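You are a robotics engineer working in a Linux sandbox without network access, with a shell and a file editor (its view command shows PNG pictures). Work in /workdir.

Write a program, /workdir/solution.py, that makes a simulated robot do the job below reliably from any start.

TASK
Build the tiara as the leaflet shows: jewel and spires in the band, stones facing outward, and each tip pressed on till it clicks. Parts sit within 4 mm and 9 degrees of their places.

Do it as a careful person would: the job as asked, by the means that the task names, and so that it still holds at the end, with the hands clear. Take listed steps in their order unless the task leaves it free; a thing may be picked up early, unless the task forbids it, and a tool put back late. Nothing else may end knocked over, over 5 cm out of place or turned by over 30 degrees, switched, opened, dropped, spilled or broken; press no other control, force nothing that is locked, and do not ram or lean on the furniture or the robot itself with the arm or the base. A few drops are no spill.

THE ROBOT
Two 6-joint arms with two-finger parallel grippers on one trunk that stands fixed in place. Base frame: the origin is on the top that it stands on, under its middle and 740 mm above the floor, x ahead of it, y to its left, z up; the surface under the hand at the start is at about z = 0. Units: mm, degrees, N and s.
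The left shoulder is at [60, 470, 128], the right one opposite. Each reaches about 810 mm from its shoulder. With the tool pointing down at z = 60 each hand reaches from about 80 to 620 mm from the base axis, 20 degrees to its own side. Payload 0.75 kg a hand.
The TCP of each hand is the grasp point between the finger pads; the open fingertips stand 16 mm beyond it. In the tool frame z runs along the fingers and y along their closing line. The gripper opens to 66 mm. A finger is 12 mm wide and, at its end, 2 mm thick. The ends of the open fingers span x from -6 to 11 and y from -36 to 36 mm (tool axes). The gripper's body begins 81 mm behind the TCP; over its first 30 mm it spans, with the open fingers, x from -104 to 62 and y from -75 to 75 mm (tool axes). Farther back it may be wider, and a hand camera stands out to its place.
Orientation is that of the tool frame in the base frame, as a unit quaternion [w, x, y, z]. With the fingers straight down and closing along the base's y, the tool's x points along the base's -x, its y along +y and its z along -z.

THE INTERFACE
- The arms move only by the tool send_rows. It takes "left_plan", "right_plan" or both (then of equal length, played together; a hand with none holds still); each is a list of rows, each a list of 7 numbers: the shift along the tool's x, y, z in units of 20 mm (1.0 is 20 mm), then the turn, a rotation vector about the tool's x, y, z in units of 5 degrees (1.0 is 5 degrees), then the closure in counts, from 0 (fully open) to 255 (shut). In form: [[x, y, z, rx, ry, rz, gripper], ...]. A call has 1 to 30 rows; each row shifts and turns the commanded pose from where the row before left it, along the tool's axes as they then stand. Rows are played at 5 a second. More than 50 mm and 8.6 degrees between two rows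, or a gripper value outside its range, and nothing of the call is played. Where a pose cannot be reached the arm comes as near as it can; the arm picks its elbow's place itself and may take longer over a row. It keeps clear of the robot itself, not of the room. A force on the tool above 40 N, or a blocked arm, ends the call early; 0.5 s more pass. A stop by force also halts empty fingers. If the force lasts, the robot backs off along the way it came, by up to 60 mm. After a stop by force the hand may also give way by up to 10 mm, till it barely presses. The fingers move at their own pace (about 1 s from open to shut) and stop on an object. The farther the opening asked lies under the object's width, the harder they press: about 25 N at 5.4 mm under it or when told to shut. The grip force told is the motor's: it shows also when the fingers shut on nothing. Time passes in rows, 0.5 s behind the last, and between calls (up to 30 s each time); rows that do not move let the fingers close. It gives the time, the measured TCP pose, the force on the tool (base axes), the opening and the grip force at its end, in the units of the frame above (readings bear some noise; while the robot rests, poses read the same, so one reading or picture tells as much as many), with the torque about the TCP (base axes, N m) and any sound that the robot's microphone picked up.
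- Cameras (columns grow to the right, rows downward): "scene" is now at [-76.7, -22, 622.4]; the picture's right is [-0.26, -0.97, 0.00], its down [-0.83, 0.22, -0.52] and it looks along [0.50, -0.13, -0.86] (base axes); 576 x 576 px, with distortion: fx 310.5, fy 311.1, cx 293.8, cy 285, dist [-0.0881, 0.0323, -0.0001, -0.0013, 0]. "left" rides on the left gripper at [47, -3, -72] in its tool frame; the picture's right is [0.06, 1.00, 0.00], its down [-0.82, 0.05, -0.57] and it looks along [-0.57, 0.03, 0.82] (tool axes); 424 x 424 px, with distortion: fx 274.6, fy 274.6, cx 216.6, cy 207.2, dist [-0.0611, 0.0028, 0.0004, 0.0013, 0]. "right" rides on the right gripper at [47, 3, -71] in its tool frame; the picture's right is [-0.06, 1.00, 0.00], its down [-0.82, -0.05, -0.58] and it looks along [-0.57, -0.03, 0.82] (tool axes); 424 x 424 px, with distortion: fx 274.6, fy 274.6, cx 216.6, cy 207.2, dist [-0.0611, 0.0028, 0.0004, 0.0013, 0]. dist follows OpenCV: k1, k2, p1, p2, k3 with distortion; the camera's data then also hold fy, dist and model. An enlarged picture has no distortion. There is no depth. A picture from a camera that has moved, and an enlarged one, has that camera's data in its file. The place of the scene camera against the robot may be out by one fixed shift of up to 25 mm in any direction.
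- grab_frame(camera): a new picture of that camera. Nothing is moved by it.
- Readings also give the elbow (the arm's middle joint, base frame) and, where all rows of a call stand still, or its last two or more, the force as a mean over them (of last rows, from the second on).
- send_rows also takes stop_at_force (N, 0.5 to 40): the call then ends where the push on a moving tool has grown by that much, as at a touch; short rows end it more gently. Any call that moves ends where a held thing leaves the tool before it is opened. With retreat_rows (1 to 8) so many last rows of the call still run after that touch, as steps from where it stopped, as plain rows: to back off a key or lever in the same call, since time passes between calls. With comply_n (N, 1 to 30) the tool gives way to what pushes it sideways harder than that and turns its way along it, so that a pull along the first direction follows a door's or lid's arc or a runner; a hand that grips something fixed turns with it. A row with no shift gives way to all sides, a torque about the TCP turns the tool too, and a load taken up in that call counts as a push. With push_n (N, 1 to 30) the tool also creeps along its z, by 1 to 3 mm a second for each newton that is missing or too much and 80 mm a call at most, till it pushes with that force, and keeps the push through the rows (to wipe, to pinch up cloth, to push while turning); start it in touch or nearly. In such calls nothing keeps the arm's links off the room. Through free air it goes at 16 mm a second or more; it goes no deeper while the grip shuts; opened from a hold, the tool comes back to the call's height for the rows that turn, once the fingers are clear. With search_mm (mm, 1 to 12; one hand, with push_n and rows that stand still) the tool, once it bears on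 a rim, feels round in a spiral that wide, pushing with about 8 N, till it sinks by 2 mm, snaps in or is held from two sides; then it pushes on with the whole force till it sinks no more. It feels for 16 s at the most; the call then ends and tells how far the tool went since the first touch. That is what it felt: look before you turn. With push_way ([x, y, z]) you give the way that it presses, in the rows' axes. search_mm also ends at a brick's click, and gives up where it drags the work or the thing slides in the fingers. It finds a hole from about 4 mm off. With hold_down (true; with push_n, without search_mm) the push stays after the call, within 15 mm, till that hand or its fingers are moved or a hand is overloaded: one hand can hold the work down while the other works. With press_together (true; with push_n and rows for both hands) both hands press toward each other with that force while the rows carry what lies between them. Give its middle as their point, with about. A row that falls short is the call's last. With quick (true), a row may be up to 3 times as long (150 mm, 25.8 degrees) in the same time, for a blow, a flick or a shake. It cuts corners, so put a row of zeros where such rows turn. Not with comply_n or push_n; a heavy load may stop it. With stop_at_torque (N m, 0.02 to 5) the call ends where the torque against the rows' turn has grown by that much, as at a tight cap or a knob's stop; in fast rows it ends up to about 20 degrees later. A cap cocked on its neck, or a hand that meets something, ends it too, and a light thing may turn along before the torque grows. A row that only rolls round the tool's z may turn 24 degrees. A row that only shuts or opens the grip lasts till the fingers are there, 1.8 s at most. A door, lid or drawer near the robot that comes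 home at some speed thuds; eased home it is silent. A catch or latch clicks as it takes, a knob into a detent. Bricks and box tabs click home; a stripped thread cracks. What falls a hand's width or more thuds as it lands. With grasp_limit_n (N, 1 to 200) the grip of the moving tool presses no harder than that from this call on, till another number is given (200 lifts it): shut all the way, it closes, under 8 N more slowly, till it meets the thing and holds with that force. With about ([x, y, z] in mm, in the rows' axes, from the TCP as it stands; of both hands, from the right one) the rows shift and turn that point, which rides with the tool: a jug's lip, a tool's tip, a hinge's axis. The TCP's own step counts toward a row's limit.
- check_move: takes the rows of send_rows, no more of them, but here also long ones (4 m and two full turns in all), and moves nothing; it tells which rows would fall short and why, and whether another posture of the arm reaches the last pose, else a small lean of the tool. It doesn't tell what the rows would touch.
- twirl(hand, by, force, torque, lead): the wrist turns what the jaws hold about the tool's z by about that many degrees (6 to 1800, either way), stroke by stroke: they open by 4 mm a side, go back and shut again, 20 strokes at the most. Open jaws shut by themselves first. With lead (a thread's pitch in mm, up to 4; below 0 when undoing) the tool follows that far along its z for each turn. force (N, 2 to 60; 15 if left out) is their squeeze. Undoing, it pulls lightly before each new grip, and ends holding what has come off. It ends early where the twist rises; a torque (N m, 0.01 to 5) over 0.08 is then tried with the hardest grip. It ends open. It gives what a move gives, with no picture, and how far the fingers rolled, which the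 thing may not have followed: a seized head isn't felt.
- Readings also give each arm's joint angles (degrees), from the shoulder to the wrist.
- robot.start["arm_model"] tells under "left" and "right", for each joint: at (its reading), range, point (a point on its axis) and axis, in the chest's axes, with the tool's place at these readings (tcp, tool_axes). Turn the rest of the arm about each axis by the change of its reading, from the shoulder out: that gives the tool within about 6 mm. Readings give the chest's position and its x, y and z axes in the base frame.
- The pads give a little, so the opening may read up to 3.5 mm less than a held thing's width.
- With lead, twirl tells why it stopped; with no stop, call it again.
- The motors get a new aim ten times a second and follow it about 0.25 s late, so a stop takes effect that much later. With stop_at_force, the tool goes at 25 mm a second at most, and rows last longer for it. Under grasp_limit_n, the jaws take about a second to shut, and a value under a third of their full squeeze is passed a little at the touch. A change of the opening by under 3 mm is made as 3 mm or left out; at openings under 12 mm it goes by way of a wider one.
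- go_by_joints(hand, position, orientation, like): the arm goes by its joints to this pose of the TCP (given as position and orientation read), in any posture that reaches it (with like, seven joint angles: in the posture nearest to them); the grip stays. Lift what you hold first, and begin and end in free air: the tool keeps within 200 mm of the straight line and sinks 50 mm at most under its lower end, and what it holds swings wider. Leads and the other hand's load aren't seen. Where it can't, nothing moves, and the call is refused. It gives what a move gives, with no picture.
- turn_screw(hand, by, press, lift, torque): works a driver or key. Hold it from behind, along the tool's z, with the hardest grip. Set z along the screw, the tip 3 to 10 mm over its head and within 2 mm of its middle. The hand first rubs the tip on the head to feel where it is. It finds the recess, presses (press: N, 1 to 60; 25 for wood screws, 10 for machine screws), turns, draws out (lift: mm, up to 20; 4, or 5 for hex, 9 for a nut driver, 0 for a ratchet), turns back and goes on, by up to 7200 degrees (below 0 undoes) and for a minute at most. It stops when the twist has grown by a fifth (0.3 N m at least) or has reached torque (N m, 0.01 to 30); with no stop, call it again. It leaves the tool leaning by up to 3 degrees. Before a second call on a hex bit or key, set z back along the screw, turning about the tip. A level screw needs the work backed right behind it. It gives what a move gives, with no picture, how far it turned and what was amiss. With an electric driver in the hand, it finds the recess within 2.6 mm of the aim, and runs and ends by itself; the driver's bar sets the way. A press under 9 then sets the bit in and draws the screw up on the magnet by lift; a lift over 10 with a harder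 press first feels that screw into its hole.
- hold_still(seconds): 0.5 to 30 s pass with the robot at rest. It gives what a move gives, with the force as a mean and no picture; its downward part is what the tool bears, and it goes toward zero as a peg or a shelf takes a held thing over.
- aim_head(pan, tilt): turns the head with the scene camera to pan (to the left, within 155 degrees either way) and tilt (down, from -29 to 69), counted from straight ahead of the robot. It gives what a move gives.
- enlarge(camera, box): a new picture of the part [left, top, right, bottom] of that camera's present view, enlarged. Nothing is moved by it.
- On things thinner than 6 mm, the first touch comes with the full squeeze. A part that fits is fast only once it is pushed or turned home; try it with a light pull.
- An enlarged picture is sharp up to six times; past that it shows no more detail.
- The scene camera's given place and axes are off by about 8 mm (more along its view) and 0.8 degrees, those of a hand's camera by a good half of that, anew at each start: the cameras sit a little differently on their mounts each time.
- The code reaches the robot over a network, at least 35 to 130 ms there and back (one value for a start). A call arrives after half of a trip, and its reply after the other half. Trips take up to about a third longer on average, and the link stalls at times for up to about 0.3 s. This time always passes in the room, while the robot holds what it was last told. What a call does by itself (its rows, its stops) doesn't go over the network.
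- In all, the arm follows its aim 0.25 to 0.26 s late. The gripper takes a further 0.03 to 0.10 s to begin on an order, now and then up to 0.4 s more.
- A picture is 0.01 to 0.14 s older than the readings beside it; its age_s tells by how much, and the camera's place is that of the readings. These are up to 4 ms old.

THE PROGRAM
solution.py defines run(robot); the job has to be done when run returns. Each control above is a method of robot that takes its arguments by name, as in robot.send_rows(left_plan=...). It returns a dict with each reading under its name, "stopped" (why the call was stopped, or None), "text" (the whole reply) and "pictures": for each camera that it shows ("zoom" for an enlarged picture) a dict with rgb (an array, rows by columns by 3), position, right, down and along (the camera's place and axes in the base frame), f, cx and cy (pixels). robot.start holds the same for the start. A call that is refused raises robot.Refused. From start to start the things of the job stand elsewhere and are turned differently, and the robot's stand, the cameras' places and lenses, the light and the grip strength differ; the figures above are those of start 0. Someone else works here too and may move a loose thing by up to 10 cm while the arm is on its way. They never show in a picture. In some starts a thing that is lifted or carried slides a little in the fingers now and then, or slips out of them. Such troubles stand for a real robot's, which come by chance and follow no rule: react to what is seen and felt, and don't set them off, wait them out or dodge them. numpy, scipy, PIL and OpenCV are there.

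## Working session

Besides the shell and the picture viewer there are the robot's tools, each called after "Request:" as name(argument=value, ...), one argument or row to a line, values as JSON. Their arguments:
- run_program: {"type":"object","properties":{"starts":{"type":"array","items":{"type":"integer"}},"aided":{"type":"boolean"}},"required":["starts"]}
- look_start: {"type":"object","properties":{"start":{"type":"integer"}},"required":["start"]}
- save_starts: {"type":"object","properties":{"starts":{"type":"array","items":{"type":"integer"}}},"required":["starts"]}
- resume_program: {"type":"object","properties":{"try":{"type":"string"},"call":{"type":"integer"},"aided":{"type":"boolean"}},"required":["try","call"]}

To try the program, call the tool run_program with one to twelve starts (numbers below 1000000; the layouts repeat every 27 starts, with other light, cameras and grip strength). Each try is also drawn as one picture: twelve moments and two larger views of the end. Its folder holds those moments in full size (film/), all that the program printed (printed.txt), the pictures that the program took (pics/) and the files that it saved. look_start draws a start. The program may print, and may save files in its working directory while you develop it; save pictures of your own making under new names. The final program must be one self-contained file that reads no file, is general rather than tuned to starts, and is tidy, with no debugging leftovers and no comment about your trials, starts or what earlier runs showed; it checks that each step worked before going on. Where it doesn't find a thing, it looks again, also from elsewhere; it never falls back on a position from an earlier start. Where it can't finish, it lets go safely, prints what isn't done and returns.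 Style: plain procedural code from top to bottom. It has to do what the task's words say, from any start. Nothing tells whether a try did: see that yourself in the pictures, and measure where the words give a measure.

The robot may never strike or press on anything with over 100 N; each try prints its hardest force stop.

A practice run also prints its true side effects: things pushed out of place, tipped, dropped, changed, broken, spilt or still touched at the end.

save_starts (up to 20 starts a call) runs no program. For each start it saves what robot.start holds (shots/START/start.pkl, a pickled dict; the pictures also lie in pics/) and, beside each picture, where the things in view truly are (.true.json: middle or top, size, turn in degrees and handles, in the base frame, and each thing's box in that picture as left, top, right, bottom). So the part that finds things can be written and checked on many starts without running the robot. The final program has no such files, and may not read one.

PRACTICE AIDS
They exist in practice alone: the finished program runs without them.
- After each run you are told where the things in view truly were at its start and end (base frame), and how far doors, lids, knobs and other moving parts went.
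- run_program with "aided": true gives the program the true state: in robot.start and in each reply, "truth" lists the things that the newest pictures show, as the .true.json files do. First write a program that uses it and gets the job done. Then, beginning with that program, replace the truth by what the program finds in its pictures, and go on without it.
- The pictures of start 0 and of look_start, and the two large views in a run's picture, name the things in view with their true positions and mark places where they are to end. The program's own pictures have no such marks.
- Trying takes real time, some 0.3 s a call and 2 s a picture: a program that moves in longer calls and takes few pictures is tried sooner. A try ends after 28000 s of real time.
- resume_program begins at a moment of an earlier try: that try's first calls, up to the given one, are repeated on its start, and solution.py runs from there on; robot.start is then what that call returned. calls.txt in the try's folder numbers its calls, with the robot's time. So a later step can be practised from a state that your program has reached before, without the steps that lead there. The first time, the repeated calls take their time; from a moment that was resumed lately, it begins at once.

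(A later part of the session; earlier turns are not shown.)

View /workdir/v/s.png

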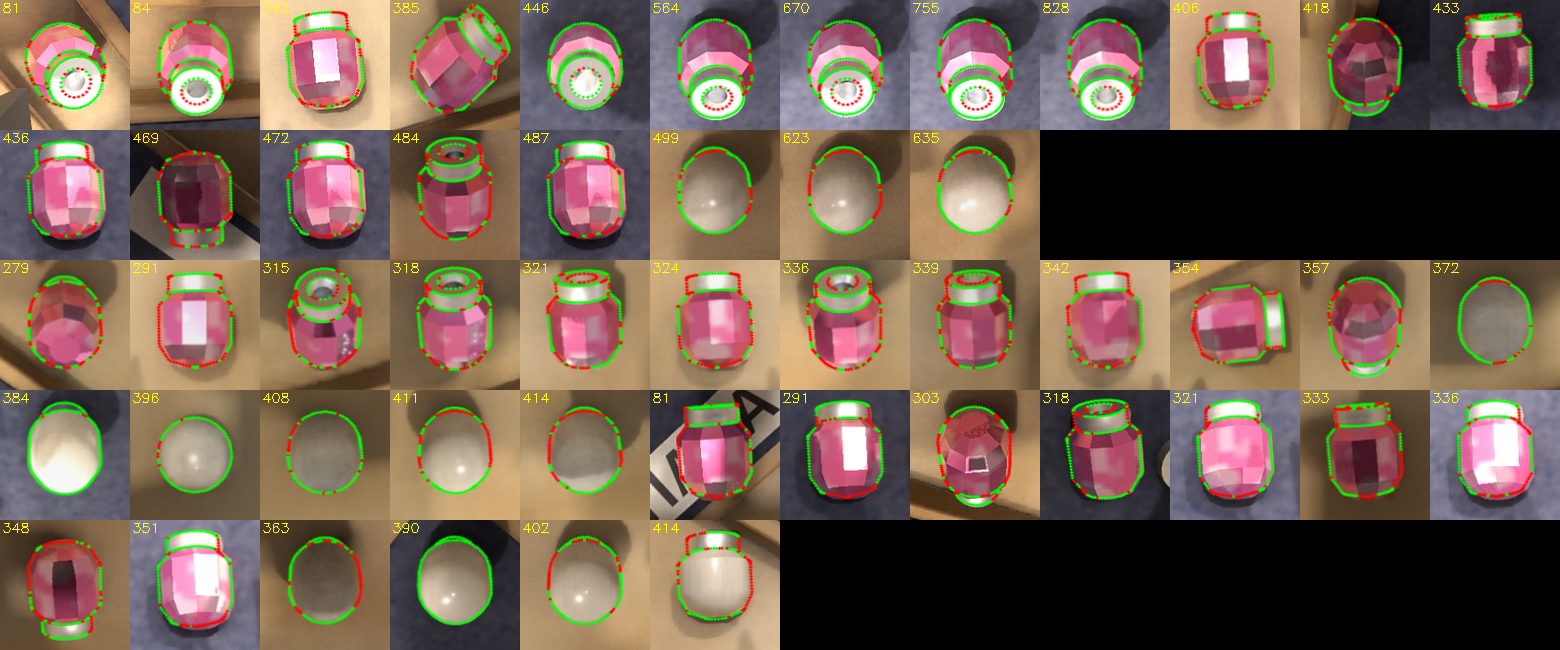

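```bash
cd /workdir; ls; wc -l src/*
```

```text
__pycache__
build.sh
cal1.py
cal2.py
cal3.py
cal_0.pkl
cal_10.pkl
cal_17.pkl
dyn.py
e10.py
e2.py
e3.py
e4.py
e4b.py
e5.py
e6.py
e7.py
e8.py
e9.py
exp_base.py
kin.py
o1.txt
o2.txt
pics
runs
shots
solution.py
src
src_019
src_020
start0
t1.py
t10.py
t11.py
t12.py
t13.py
t14.py
t15.py
t16.py
t17.py
t18.py
t19.py
t2.py
t20.py
t21.py
t22.py
t23.py
t3.py
t4.py
t5.py
t6.py
t7.py
t8.py
t9.py
tools
v
   102 src/00_head.py
    60 src/05_shapes.py
    71 src/06_parts.py
   185 src/10_arm.py
    86 src/20_cam.py
   162 src/30_cal.py
   129 src/40_fit.py
   126 src/50_room.py
   350 src/55_find.py
   147 src/60_move.py
   221 src/65_plan.py
    81 src/70_setup.py
   289 src/80_work.py
   176 src/90_main.py
    40 src/dbg.py
  2225 total
```

```bash
cd /workdir; cat src/55_find.py
```

```text
# ---------------------------------------------------------------- finding the loose parts

HEAD = 9.0
RING = np.array([heading(azimuth)[:2] for azimuth in range(0, 360, 20)])
RESTS = [(0, 0), (180, 0)] + [(90, azimuth) for azimuth in range(0, 360, 30)] + [(149, azimuth) for azimuth in range(0, 360, 60)]


def scenery(cell):
    return cell.parts + cell.fixtures


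def lowest(part, at=None):
    return carry(part.pose if at is None else at, part.shape.points)[:, 2].min()


def at_rest(cell, name, spot, tilt, azimuth):
    """A tip that rests with its head over the spot, tilted toward the azimuth."""
    tip = thing(name, pose(spot, Z * azimuth) @ pose(turn=Y * tilt) @ pose(-Z * HEAD))
    tip.pose = shifted(tip.pose, Z * (ground(cell, spot) - lowest(tip)))
    return tip


def table_spots(cell, middle, span, grain):
    """A grid of places round the middle at which the head of a loose tip could be."""
    steps = np.arange(-span / 2, span / 2, grain)
    spots = (middle + steps[:, None, None] * X + steps[:, None] * Y).reshape(-1, 3)
    spots[:, 2] = ground(cell, spots) + 8
    return spots[np.all([distance_to(wall, spots) > -4 for wall in cell.walls], axis=0)]


def tip_likeness(view, spots, known):
    """For each spot: how much this view shows a crystal there, and a pearl. Not a number where it can't tell."""
    likeness = np.full((len(spots), 2), np.nan)
    pixels = project(view, spots)
    radii = 7.3 * view.f / np.linalg.norm(spots - view.pose[:3, 3], axis=1)[:, None]
    seen = np.flatnonzero(in_picture(view, pixels, radii * 1.2))
    seen = seen[~hidden(spots[seen] + 7 * rays(view, pixels[seen]), view.pose[:3, 3], view.limbs + known, 1.0)]
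    likeness[seen] = 0
    if len(seen):
        radius = np.median(radii[seen])
        shades = colours(view)
        inside = sample(cv2.GaussianBlur(shades, (0, 0), radius / 2.6), pixels[seen])
        likely, inside = seen[inside.sum(1) > 0.5], inside[inside.sum(1) > 0.5]
        middles, spokes = pixels[likely, None], radii[likely, None] * RING
        rim, outside = (sample(shades, middles + share * spokes).mean(1) for share in (0.8, 1.5))
        edges = edge_peaks(view, (middles + spokes).reshape(-1, 2), np.tile(RING, (len(likely), 1)),
                           int(radius * 0.16) + 1)[0]
        roundness = edges.max(1).reshape(-1, len(RING)).mean(1)
        pink = np.maximum(inside[:, 0], rim[:, 0] * (rim[:, 0] > 0.3) * inside.sum(1))
        light = sample(view.rgb[..., 1], middles + np.hstack([0.3 * spokes, 0.62 * spokes]))
        smoothness = (light > 0.62 * np.sort(light)[:, -10, None]).mean(1)
        likeness[likely, 0] = pink - outside[:, 0]
        likeness[likely, 1] = (inside[:, 1] - 2 * pink) * roundness * smoothness * (1 - 0.3 * outside[:, 1])
    return likeness


def spot_tips(views, spots, known, least=0.3):
    """The tips that these views show beside the known things, the clearest first, as (likeness, name, spot)."""
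    by_view, found = np.array([tip_likeness(view, spots, known) for view in views]), []
    while True:
        likeness = np.nansum(by_view, 0) / np.maximum(np.isfinite(by_view).sum(0), 1)
        if likeness.max() < least:
            return found
        best, kind = np.unravel_index(likeness.argmax(), likeness.shape)
        found.append((likeness.max(), TIPS[kind], spots[best]))
        by_view[:, np.linalg.norm(spots[:, :2] - spots[best, :2], axis=1) < 12.5] = 0
        for view, shown in zip(views, by_view):
            sight = unit(spots[best] - view.pose[:3, 3])
            shown[np.linalg.norm(np.cross(spots - spots[best], sight), axis=1) < 9] *= 0


def fit_resting_tip(cell, views, name, spot, known):
    """Tries the ways in which a tip can rest at the spot, and leans the best ones further. Gives the very best."""
    trials = []
    for tilt, azimuth in RESTS:
        tip = at_rest(cell, name, spot, tilt, azimuth)
        spread = freedom(np.eye(4), (1.3, 1.3, 0.5), (1, 1, 14 * (0 < tilt < 180)), tip.pose[:3, 2] * HEAD)
        tip.score = fit(views, tip, known, spread, 0.25)
        trials.append(tip)
    for level in sorted(trials, key=lambda tip: -tip.support)[:3]:
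        tip = thing(name, level.pose)
        tip.score = fit(views, tip, known, freedom(tip.pose, (1, 1, 1), (12, 12, 0), tip.pose[:3, 2] * HEAD), 0.25)
        tip.support = min(tip.support * 0.8, tip.support - 15)
        trials.append(tip)
    trials.sort(key=lambda tip: -tip.support)  #DBG
    if hasattr(trials[0], 'last_fit'): DBG.fits.append(trials[0].last_fit)  #DBG
    note('rests', len(DBG.fits) - 1, name, [(int(np.arccos(np.clip(t.pose[2, 2], -1, 1)) / RAD), int(azimuth_of(t.pose[:3, 2])), int(t.support), round(float(t.score), 2)) for t in trials[:5]])  #DBG
    return max(trials, key=lambda tip: tip.support)


def refit(cell, views, part, spread, slack, least):
    """Fits the part anew, and with it all that sits on it, unless the fit is poorer than least. Tells which."""
    trial = thing(part.name, part.pose)
    part.score = fit(views, trial, [each for each in scenery(cell) if each is not part], spread, slack)
    if part.score >= least:
        put(cell, part, trial.pose)
    return part.score >= least


def likely_places(cell, views, known, height, grain, kernels, count):
    """The spots and azimuths at which the table, seen from above, looks most like a piece of jewellery.

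    There is a kernel for each of some even azimuths: the cells that the piece covers, and cells beside it.
    """
    shade, seen = 0, 0
    for view in views:
        colour, points = top_view(view, colours(view).sum(2), height, (0, 600), (-640, 280), grain)
        inside = in_picture(view, project(view, points), 1)
        inside[inside] = ~hidden(points[inside], view.pose[:3, 3], known + view.limbs, 1.5)
        shade, seen = shade + colour * inside, seen + inside
    for wall in cell.walls:
        seen[distance_to(wall, points) < 10] = 0
    for mat, half in zip(cell.mats, MAT_HALF_SIZES):
        label = carry(mat, (-96.5, half[1] - 51.5, 0))
        seen[(np.abs((points - label) @ mat[:3, :2]) < (10 + abs(height - MAT_TOP) / 2, 50)).all(2)] = 0
    shade = np.where(seen > 0, shade / np.maximum(seen, 1), 0.15).astype(np.float32)
    scores = np.array([cv2.filter2D(shade, -1, covered / covered.sum() - beside / beside.sum())
                       for covered, beside in kernels])
    places = []
    for _ in range(count):
        turn, *where = np.unravel_index(scores.argmax(), scores.shape)
        spot = points[tuple(where)]
        places.append((spot * [1, 1, 0], 360 * turn / len(kernels)))
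        note('likely %.2f' % scores.max(), *places[-1])  #DBG
        scores[:, np.linalg.norm(points - spot, axis=2) < 16] = -1
    return places


def find_band(cell, views):
    """Looks for the band where it was, else all over the table by its pale ring. Tells whether it was found."""
    band, best = cell.band, (0.28, None)
    if not band.missing:
        spread = freedom(band.pose, (2, 2, 0.3), (0.2, 0.2, 2))
        if refit(cell, look_from_all(cell, band.pose[:3, 3] + 15 * Z, 230), band, spread, 0.3, 0.27):
            best = (band.score + 0.02, band.pose)
    if best[0] < 0.36:
        x, y = np.mgrid[-33:34, -33:34] * 3.0
        off_ring, kernels = np.abs(np.hypot(x, y) - 73.5), []
        for azimuth in range(0, 360, 10):
            angle = np.abs(wrap(np.arctan2(y, x) / RAD - azimuth))
            kernels.append(((off_ring < np.where(angle < 93, 5, 3)) & (angle < 146),
                            (off_ring > 11) & (off_ring < 18) | (off_ring < 5) & (angle > 152)))
        (middle, turn), before = likely_places(cell, views, [], 18, 3, kernels, 1)[0], band.pose
        views = look_from_all(cell, middle + 15 * Z, 230)
        for azimuth in turn + np.array([0, -11, 11, -22, 22]):
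            feet = ground(cell, carry(pose(middle, Z * azimuth), band.shape.cloud))
            put(cell, band, pose(middle + Z * feet.max() * (1 if feet.mean() > 6 else 0.8), Z * azimuth))
            tilt = 0.3 if np.ptp(feet) == 0 else 3
            for share in (1, 0.3):
                refit(cell, views, band, freedom(band.pose, (3, 3, tilt / 2), (tilt, tilt, 4)) * share, 0.3, 0)
            best = max(best, (band.score, band.pose), key=lambda trial: trial[0])
        put(cell, band, before if best[1] is None else best[1])
    band.missing = best[1] is None
    return not band.missing


def flat_parts(cell):
    return [part for part in cell.parts if part.name in FLATS]


def free_holders(cell):
    return [each for each in cell.fixtures if each.name == 'holder'
            and not any(part.host is each and not part.missing for part in cell.parts)]


def look_at_part(cell, part):
    return look_from_all(cell, carry(part.pose, part.shape.middle), max(HEIGHTS[part.name] + 20, 64))


def leeway(part, shift, rise=0.2):
    """The ways in which a part that stands in a slot or on a pin may be off."""
    return freedom(part.pose, (shift, shift, rise), (1.5, 1.5, 1.5), part.pose[:3, 2] * 7)


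def turn_to_stones(cell, views, part):
    """Turns the noted pose of a spire round if the pictures show its stones on the other face."""
    vote = 0
    for view in views:
        eye = view.pose[:3, 3]
        squareness = unit(eye - carry(part.pose, part.shape.middle)) @ part.pose[:3, 0]
        heights = np.linspace(18, HEIGHTS[part.name] - 10, 16)[:, None]
        points = carry(part.pose, heights * Z + 3 * np.sign(squareness) * X)
        pixels = project(view, points)
        seen = in_picture(view, pixels) & ~hidden(points, eye, others_than(cell, part) + view.limbs, 1)
        if abs(squareness) > 0.3:
            vote += squareness * (sample(colours(view)[..., 0], pixels) - 0.22) @ seen
    note('stones %.1f' % vote)  #DBG
    if vote < 0:
        part.pose = part.pose @ pose(turn=Z * 180)


def find_standing(cell, parts, seats):
    """Looks for these flat parts at these seats, each given as (host, pose), and notes those that it finds."""
    scores, trials = np.zeros((len(parts), len(seats))), {}
    known = others_than(cell, *parts)
    for k, (_, at) in enumerate(seats):
        views = look_from_all(cell, carry(at, Z * 42), 115)
        for name in {part.name for part in parts}:
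            trial = trials[name, k] = thing(name, at)
            trial.views = views
            scores[[part.name == name for part in parts], k] = fit(views, trial, known, leeway(trial, 1.3), 0.25)
    for index, k in zip(*linear_sum_assignment(-scores)):
        note('STANDING', parts[index].name, k, '%.2f' % scores[index, k], np.sort(scores[:, k])[-4:])  #DBG
        if scores[index, k] > 0.33:
            part, trial = parts[index], trials[parts[index].name, k]
            put(cell, part, trial.pose)
            part.host, part.socket, part.missing = seats[k][0], None, False
            turn_to_stones(cell, trial.views, part)


def lying(cell, name, spot, azimuth, stones_up):
    """A flat part that lies with its middle over the spot and its top toward the azimuth."""
    part = thing(name, pose(spot, Z * azimuth) @ pose(turn=Y * 90) @ pose(-Z * HEIGHTS[name] / 2, Z * 180 * stones_up))
    support = min(2.5 * ground(cell, cloud_of([part])).mean(), MAT_TOP)
    part.pose = raised(part.pose, support - lowest(part))
    return part


def lying_leeway(part, shift):
    return freedom(part.pose, (shift * 0.7, shift, shift), np.array([1.5, 2.5, 4]) * shift,
                   part.pose[:3, 2] * HEIGHTS[part.name] / 2)


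def find_lying(cell, views, part):
    """Looks all over the table for a flat part that has fallen, and notes where it lies."""
    x, y = np.mgrid[-28:29, -28:29] * 2.0
    known, kernels, best = others_than(cell, part), [], None
    for azimuth in range(0, 360, 8):
        cells = carry(pose(Z * HEIGHTS[part.name] / 2, X * azimuth), np.dstack([0 * x, y, x]))
        distance = np.min([distance_to(solid, cells) for solid in part.shape.solids], axis=0)
        kernels.append((distance < 0, (distance > 3) & (distance < 8)))
    for spot, azimuth in likely_places(cell, views, known, 7, 2, kernels, 4):
        close = look_from_all(cell, spot + 7 * Z, HEIGHTS[part.name] + 45)
        close += [view for view in views if view.arm and in_picture(view, project(view, spot), 60)][-2:]
        for turn, stones_up in ((0, False), (180, False), (0, True), (180, True)):
            trial = lying(cell, part.name, spot, azimuth + turn, stones_up)
            for shift in (3, 1):
                trial.score = fit(close, trial, known, lying_leeway(trial, shift), 0.3)
            if trial.score > (best.score if best else 0.38):
                best, best.views = trial, close
    if best:
        put(cell, part, best.pose)
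        part.host, part.socket, part.missing = None, None, False
        turn_to_stones(cell, best.views, part)
        note('LYING', part.name, '%.2f' % best.score, carry(part.pose, part.shape.middle), part.pose[:3, 2], part.pose[2, 0])  #DBG


def find_flat_parts(cell, views):
    """Checks that the jewel and the spires stand where they were noted, and looks for those that don't."""
    for part in flat_parts(cell):
        part.missing = part.host is None or not refit(cell, look_at_part(cell, part), part, leeway(part, 1.3, 0.6), 0.3, 0.27)
    missing = [part for part in flat_parts(cell) if part.missing]
    if missing:
        find_standing(cell, missing, [(each, each.pose @ pose(Z * HOLDER_SEAT)) for each in free_holders(cell)])
    for name, socket in INSERTIONS:
        parts = [part for part in missing if part.missing and part.name == name and part.socket in (None, socket)]
        if parts and not built_in(cell, name, socket):
            find_standing(cell, parts[:1], [(cell.band, seat_in(cell, socket))])
    for part in missing:
        if part.missing:
            find_lying(cell, views, part)
    for part in flat_parts(cell):
        if part.host is cell.band and not part.missing:
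            part.socket = next((socket for name, socket in INSERTIONS
                                if name == part.name and is_near(part.pose, seat_in(cell, socket), 3.5, 8)), None)


def head_of(tip):
    return carry(tip.pose, Z * HEAD)


def loose_tips(cell):
    return [part for part in cell.parts if part.name in TIPS and part.host is None]


def lack_of(cell, name):
    """How many tips of this kind have not been found."""
    return sum(wanted == name for wanted, _ in PRESSINGS) - sum(part.name == name for part in cell.parts)


def find_perched_tip(cell, name, spire):
    """Looks whether a tip of this kind sits on the spire's pin, though it is not known to be home."""
    tip = thing(name, raised(seat_on(spire), 3))
    views = look_at_part(cell, tip)
    seen = spot_tips(views, head_of(tip) + np.arange(-3, 4)[:, None] * Z, others_than(cell, spire))
    if seen and seen[0][1] == name and fit(views, tip, scenery(cell), leeway(tip, 1.2, 2), 0.3) > 0.33:
        tip.host = spire
        cell.parts.append(tip)
        note('PERCHED', name, tip.pose[:3, 3] - seat_on(spire)[:3, 3])  #DBG


def find_tips(cell, views):
    """Looks all over the table for as many tips of each kind as are still to go on."""
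    cell.parts = [part for part in cell.parts if part.name not in TIPS or part.socket is not None]
    for name, socket in steps_left(cell)[:1]:
        if name in TIPS:
            find_perched_tip(cell, name, built_in(cell, SPIRES[abs(socket)], socket))
    known = scenery(cell)
    found = spot_tips(views, table_spots(cell, np.array([290, -190, 0]), 900, 1.5), known)
    found = [(likeness * 0.7 ** sum(np.linalg.norm(spot - dud) < 9 for dud in cell.duds), name, spot)
             for likeness, name, spot in found]
    for likeness, name, spot in sorted(found, key=lambda tip: -tip[0]):
        if likeness > 0.45 and lack_of(cell, name):
            near = [view for view in views if in_picture(view, project(view, spot), 30)]
            cell.parts.append(fit_resting_tip(cell, near[:2] + near[2:][-1:], name, spot, known))
            note('tip %.2f' % likeness, spot)  #DBG


def find_tip_again(cell, tip):
    """Takes a close look at a tip and at its neighbours. Tells whether it is still about where it was."""
    views = look_from_all(cell, head_of(tip), 80)
    tips = loose_tips(cell)
    known = others_than(cell, *tips)
    here = False
    for likeness, name, spot in spot_tips(views, table_spots(cell, head_of(tip), 56, 1.0), known):
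        same = min(tips, key=lambda each: np.linalg.norm(head_of(each) - spot) + 99 * (each.name != name), default=None)
        note('again %.2f' % likeness, name, spot, same and head_of(same))  #DBG
        if same and same.name == name and np.linalg.norm(head_of(same) - spot) < 24:
            seen = fit_resting_tip(cell, views, name, spot, others_than(cell, same))
            if seen.score > 0.25:
                same.pose, here = seen.pose, here or same is tip
                tips = [each for each in tips if each is not same]
    if not here:
        cell.duds.append(head_of(tip))
    return here


def find_again(cell, part, point):
    """Takes a close look at a part, round this point. Tells whether it is still about where it was."""
    if part is cell.band:
        spread = freedom(part.pose, (1, 1, 0.4), (0.4, 0.4, 0.8))
        return refit(cell, look_from_all(cell, point, 110), part, spread, 0.3, 0.3)
    if part.name in TIPS and part.host is None:
        return find_tip_again(cell, part)
    views = look_at_part(cell, part)
    if part.host is None:
        here = all(refit(cell, views, part, lying_leeway(part, shift), 0.25, 0.33) for shift in (1.8, 0.7))
        turn_to_stones(cell, views, part)
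        return here
    if not any(refit(cell, views, part, leeway(part, shift), 0.25, least) for shift, least in ((2, 0.42), (4.5, 0.33))):
        return False
    if part.host.name == 'holder':
        seen = part.pose
        cell.state[3 * SPIRE_MAT:][:2] += 0.7 * (carry(seen, Z * 7) - part.host.pose[:3, 3])[:2]
        use_state(cell, cell.state)
        lay_out_mats(cell)
        part.pose = seen
    return True
```

```bash
cd /workdir; cat src/80_work.py
```

```text
# ---------------------------------------------------------------- taking and putting down

def holding(arm):
    return arm.grip == 255 and arm.opening > 1.2


def come_over(cell, planner):
    """Brings a hand over the part that the planner chooses, and checks the plan from there. Gives the plan."""
    for _ in range(4):
        plan = planner()
        if plan is None:
            return None
        arm, part, grasp = plan.arm, plan.part, plan.grasp
        note('PLAN', part.name, arm.name, 'ease %.1f' % plan.ease, 'opening', grasp.opening, 'lean', [int(np.arccos(-(t @ grasp.tool)[2, 2]) / RAD) for t in (plan.start, plan.goal)], plan.start[:3, 3], plan.goal[:3, 3])  #DBG
        park(cell, other_arm(cell, arm))
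        travel(cell, arm, raised(plan.start @ grasp.tool, 30), grasp.opening + 8)
        if not find_again(cell, part, carry(plan.start @ grasp.tool, PAD)):
            raise Trouble('the %s is not where it was' % part.name)
        start = min(alike_poses(part, part.pose), key=lambda at: np.abs(gap_between(at, plan.start)[3:]).max())
        cloud = cloud_of(others_than(cell, part))
        if np.abs(gap_between(start, plan.start)).max() < 14 and \
                best_pose(cell, arm, [start], grasp, cloud, min(plan.ease / 2, 1))[1] is not None:
            part.pose = plan.start = start
            return plan
    raise Trouble('the %s is hard to make out' % part.name)


def grip(cell, plan):
    """Lowers the open fingers round the part and shuts them."""
    arm, part = plan.arm, plan.part
    target = plan.start @ plan.grasp.tool
    ends = cloud_of(limbs(arm, joints_for(arm, target), plan.grasp.opening)[:2])
    target = raised(target, -np.clip((ends[:, 2] - ground(cell, ends)).min() + 0.3, 0, plan.grasp.sink))
    set_grip(cell, arm, plan.grasp.opening)
    glide(cell, arm, raised(target, 13))
    home_in(cell, arm, raised(target, 13), PAD, 0.9, 3)
    for _ in range(3):
        glide(cell, arm, target, 3, free=False)
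        miss = np.linalg.norm(carry(tool_of(arm), PAD) - carry(target, PAD))
        if miss < 1.1:
            break
    state('at grasp', cell, arm, target)  #DBG
    if miss > 3.5:
        raise Trouble('the fingers did not get round the %s' % part.name)
    set_grip(cell, arm, 0)
    state('shut', cell, arm, target)  #DBG
    if not holding(arm):
        raise Trouble('the fingers missed the %s' % part.name)
    arm.load, arm.hold = part, inverse(target) @ part.pose
    arm.hold[[0, 2], 3] = (inverse(tool_of(arm)) @ part.pose)[[0, 2], 3]
    arm.taken = Record(host=part.host, pose=part.pose, tool=tool_of(arm))
    part.host = None


def take(cell, plan):
    """Grips the part and lifts it."""
    grip(cell, plan)
    glide(cell, plan.arm, raised(tool_of(plan.arm), 24), 4, free=False)
    follow_load(cell, plan.arm)


def follow_load(cell, arm):
    """Notes where the load has got to."""
    if not holding(arm):
        raise Trouble('the %s slipped out of the fingers' % arm.load.name)
    put(cell, arm.load, tool_of(arm) @ arm.hold)


def release(cell, arm, host, at):
    """Lets go of the load, which stays at this pose on the host, and takes the fingers straight up."""
    part = arm.load
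    follow_load(cell, arm)
    set_grip(cell, arm, arm.opening + 8.5)
    top = carry(part.pose, part.shape.points)[:, 2].max()
    arm.load, part.host = None, host
    put(cell, part, at)
    glide(cell, arm, raised(tool_of(arm), max(top + 12 - carry(tool_of(arm), PAD)[2], 12)), free=False)


def put_down(cell, arm, goal):
    """Sets the load down on the table or on a mat."""
    travel(cell, arm, raised(goal, 22) @ inverse(arm.hold))
    follow_load(cell, arm)
    glide(cell, arm, raised(goal, 6) @ inverse(arm.hold))
    glide(cell, arm, raised(goal, -0.5) @ inverse(arm.hold), 2, free=False)
    state('put down', cell, arm, goal @ inverse(arm.hold))  #DBG
    release(cell, arm, None, goal)


def lay_out(cell, part):
    """Takes a loose part to a handy place."""
    DBG.tag = 'lay out'  #DBG
    plan = come_over(cell, lambda: (plan_laying_out if part.name in TIPS else plan_laying_flat)(cell, part))
    if plan is None:
        raise OutOfReach('a %s lies where it cannot be gripped' % part.name)
    take(cell, plan)
    put_down(cell, plan.arm, plan.goal)
    part.laid_out = True


# ---------------------------------------------------------------- joining

def find_in_hand(cell, arm, views, shares):
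    """Notes how the load sits in the fingers. It is looked for within these shares of its usual leeway."""
    part, tool = arm.load, tool_of(arm)
    turns = (1.5, 4 if part.name in TIPS else 2, 1.5)
    spread = freedom(tool, (1, 0.4, 1), turns, carry(tool, PAD) - part.pose[:3, 3])
    trials = [thing(part.name, part.pose) for _ in shares]
    scores = [fit(views, trial, others_than(cell, part), spread * share, 0.04) - share / 100
              for trial, share in zip(trials, shares)]
    if max(scores) < 0.3:
        raise Trouble('the %s is not held as it was' % part.name)
    part.pose = trials[np.argmax(scores)].pose
    arm.hold = inverse(tool) @ part.pose


def line_up(cell, arm, host, place, entry):
    """Holds the load just over its place on the host, going by pictures of both. Gives the tool's pose at that place.

    The place is given in the host's frame; entry is how far above it the load first meets the host.
    """
    goal = host.pose @ place @ inverse(arm.hold)
    if np.abs(gap_between(tool_of(arm), raised(goal, entry + 8))).max() > 8:
        travel(cell, arm, raised(goal, entry + 16))
    glide(cell, arm, raised(goal, entry + 8))
    for turn in range(7):
        follow_load(cell, arm)
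        views = look_from_all(cell, carry(host.pose @ place, Z * (entry + 3)), 64)
        spread = leeway(host, 1, 0.4) if host.name in SPIRES else \
            freedom(host.pose, (1.2, 1.2, 0.2), (0.05, 0.05, 0.6)) * (0.4 if turn else 1)
        if not refit(cell, views, host, spread, 0.3, 0.3):
            raise Trouble('the %s is not where it was' % host.name)
        for view in views:
            view.pose = view.pose @ pose((*-view.slip, 0))
        find_in_hand(cell, arm, views, (0.4, 1.5) if turn else (1, 3))
        goal = host.pose @ place @ inverse(arm.hold)
        miss, tilt = short_of(arm, goal), np.linalg.norm(gap_between(tool_of(arm), goal)[3:])
        note('line up', turn, miss, 'tilt %.1f' % tilt)  #DBG
        if turn and miss[2] < entry + 5.5 and np.hypot(*miss[:2]) < 0.6 + turn / 10 and tilt < 2 + turn / 2:
            break
        if np.hypot(*miss[:2]) + tilt / 3 < 4.5:
            glide(cell, arm, raised(goal, entry + 3.5))
            home_in(cell, arm, raised(goal, entry + 3.5), arm.hold[:3, 3], 0.5, 4)
        elif best_pose(cell, arm, [goal], Record(tool=np.eye(4), opening=arm.opening),
                       obstacles(cell, arm), -0.9)[1] is None:
            raise Trouble('the %s has slid too far in the fingers' % arm.load.name)
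        else:
            glide(cell, arm, raised(goal, entry + 8))
    return goal


def short_of(arm, goal):
    """Where the foot of the load is, against where it would be with the tool at the goal."""
    return carry(tool_of(arm), arm.hold[:3, 3]) - carry(goal, arm.hold[:3, 3])


def insert(cell, arm, host, place, entry):
    """Slides the tab of the load into a slot of the host and lets go."""
    for _ in range(5):
        goal = line_up(cell, arm, host, place, entry)
        glide(cell, arm, raised(goal, entry - 6), 2, free=False)
        state('entered', cell, arm, goal)  #DBG
        if short_of(arm, goal)[2] < entry - 2:
            for push, gap in ((0, 1.3), (5, 1.3), (10, 3)):
                glide(cell, arm, raised(goal, -1.2), 2, free=False, push=push)
                state('down %d' % push, cell, arm, goal)  #DBG
                if short_of(arm, goal)[2] < gap:
                    release(cell, arm, host, host.pose @ place)
                    return
        glide(cell, arm, raised(goal, entry + 10), 3, free=False)
    raise Trouble('the %s does not go into its slot' % arm.load.name)


def put_in_holder(cell, arm, at):
    """Stands the load in the free holder that is at this pose, either way round."""
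    holder = min(free_holders(cell), key=lambda each: np.linalg.norm(each.pose[:3, 3] - at[:3, 3]))
    place = pose(Z * HOLDER_SEAT, Z * 180 * (holder.pose[:3, 0] @ at[:3, 0] < 0))
    insert(cell, arm, holder, place, HOLDER_TOP - HOLDER_SEAT)


def press(cell, arm, goal, on_pin):
    """Sets the tip on the pin and presses it down, ever harder, till it clicks. Tells whether it is home."""
    cell.sounds, aside, height = '', np.zeros(3), min(PIN - 0.8, short_of(arm, goal)[2])
    for push in (0, *range(0, 45, 4)):
        glide(cell, arm, shifted(goal, aside + Z * height), 2, free=False, push=push)
        miss = short_of(arm, goal)
        note('press', '%.1f' % height, push, miss, 'F', arm.force, 'w', arm.opening)  #DBG
        if 'snap' in cell.sounds or 'click' in cell.sounds:
            return True
        if np.hypot(*miss[:2]) > 4 or miss[2] < -1.5 or not on_pin and push >= 20 and miss[2] > PIN - 1.2:
            return False
        height = min(height, miss[2] - 1.2)
        aside[:2] = np.clip(aside[:2] - 0.5 * miss[:2], -2.5, 2.5)
    return on_pin and miss[2] < 1.2


def comes_along(cell, arm, spire, goal):
    """Lifts the tip a little, and tells whether the spire hangs on it."""
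    tip, stood = arm.load, spire.pose
    rise = PIN + 4 - max(short_of(arm, goal)[2], 0)
    glide(cell, arm, raised(goal, PIN + 4), 2, free=False)
    follow_load(cell, arm)
    views = look_from_all(cell, tip.pose[:3, 3] - 15 * Z, 80)
    hanging, standing = thing(spire.name, raised(stood, rise)), thing(spire.name, stood)
    for trial, play_up in ((hanging, 1.5), (standing, 0.4)):
        fit(views, trial, others_than(cell, spire), freedom(stood, (1, 1, play_up), (2.5, 2.5, 1.5), Z * 7), 0.3)
    note('PULL', hanging.support, standing.support, hanging.pose[2, 3] - stood[2, 3])  #DBG
    return hanging.support > standing.support and hanging.pose[2, 3] > stood[2, 3] + 2.5


def press_on(cell, arm, spire, place, on_pin):
    """Presses the tip in the hand onto the spire's pin and lets go. Tells whether it is home."""
    goal = spire.pose @ place @ inverse(arm.hold)
    for _ in range(6):
        if not on_pin:
            goal = line_up(cell, arm, spire, place, PIN)
        home = press(cell, arm, goal, on_pin)
        if home or on_pin:
            glide(cell, arm, raised(goal, np.clip(short_of(arm, goal)[2], -1, PIN)), 3, free=False)
            release(cell, arm, spire, spire.pose @ place)
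            return home
        on_pin = comes_along(cell, arm, spire, goal)
    raise Trouble('the %s does not go onto its pin' % arm.load.name)


def sits_well(cell, part):
    """Whether the pictures show the part at the pose noted for it."""
    before = part.pose
    seen = refit(cell, look_at_part(cell, part), part, leeway(part, 1, 1.2), 0.3, 0.3)
    note('SITS', seen, gap_between(before, part.pose))  #DBG
    return seen and is_near(before, part.pose, 3.5, 7)


def stand_up(cell, part):
    """Puts a flat part that has fallen into a free holder, or else lays it down where that can be done."""
    DBG.tag = 'stand up'  #DBG
    plan = come_over(cell, lambda: plan_standing_up(cell, part))
    if plan is None:
        lay_out(cell, part)
    else:
        take(cell, plan)
        put_in_holder(cell, plan.arm, plan.goal)


def build_in(cell, name, socket):
    """Puts a jewel or a spire of this kind into this socket of the band."""
    for _ in range(4):
        DBG.tag = '%s %s' % (name, socket)  #DBG
        plan = come_over(cell, lambda: plan_insertion(cell, name, socket))
        fallen = [part for part in loose(cell, name) if part.host is None]
        if plan:
            take(cell, plan)
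            insert(cell, plan.arm, cell.band, SOCKETS[socket] @ pose(Z * SEAT), SOCKET_TOP - SEAT)
            if not sits_well(cell, plan.part):
                raise Trouble('the %s does not sit in its socket' % name)
            plan.part.socket = socket
            return
        if not fallen:
            break
        stand_up(cell, fallen[0])
    raise OutOfReach('no %s is within reach' % name)


def crown(cell, name, socket):
    """Presses a tip of this kind onto the spire in this socket."""
    spire = built_in(cell, SPIRES[abs(socket)], socket)
    for _ in range(4):
        perched = [tip for tip in loose(cell, name) if tip.host is spire]
        tips = perched or [tip for tip in loose(cell, name) if tip.host is None]
        if not tips:
            raise OutOfReach('no %s was found' % name)
        tip = max(tips, key=lambda tip: worth(plan_move(cell, tip, [seat_on(spire)])))
        DBG.tag = '%s %s' % (name, socket)  #DBG
        plan = come_over(cell, lambda: plan_move(cell, tip, [seat_on(spire)], 0.3 if perched or tip.laid_out else 2))
        if plan:
            (grip if perched else take)(cell, plan)
            spin = azimuth_of((inverse(spire.pose) @ (plan.start if perched else plan.goal))[:3, 0])
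            place = pose(Z * (HEIGHTS[spire.name] - PIN), Z * spin)
            if not press_on(cell, plan.arm, spire, place, bool(perched)):
                raise Trouble('the %s did not click' % name)
            if not sits_well(cell, tip):
                raise Trouble('the %s does not sit on its spire' % name)
            tip.socket = socket
            return
        if not perched:
            lay_out(cell, tip)
    raise OutOfReach('no way was found to put a %s on' % name)
```

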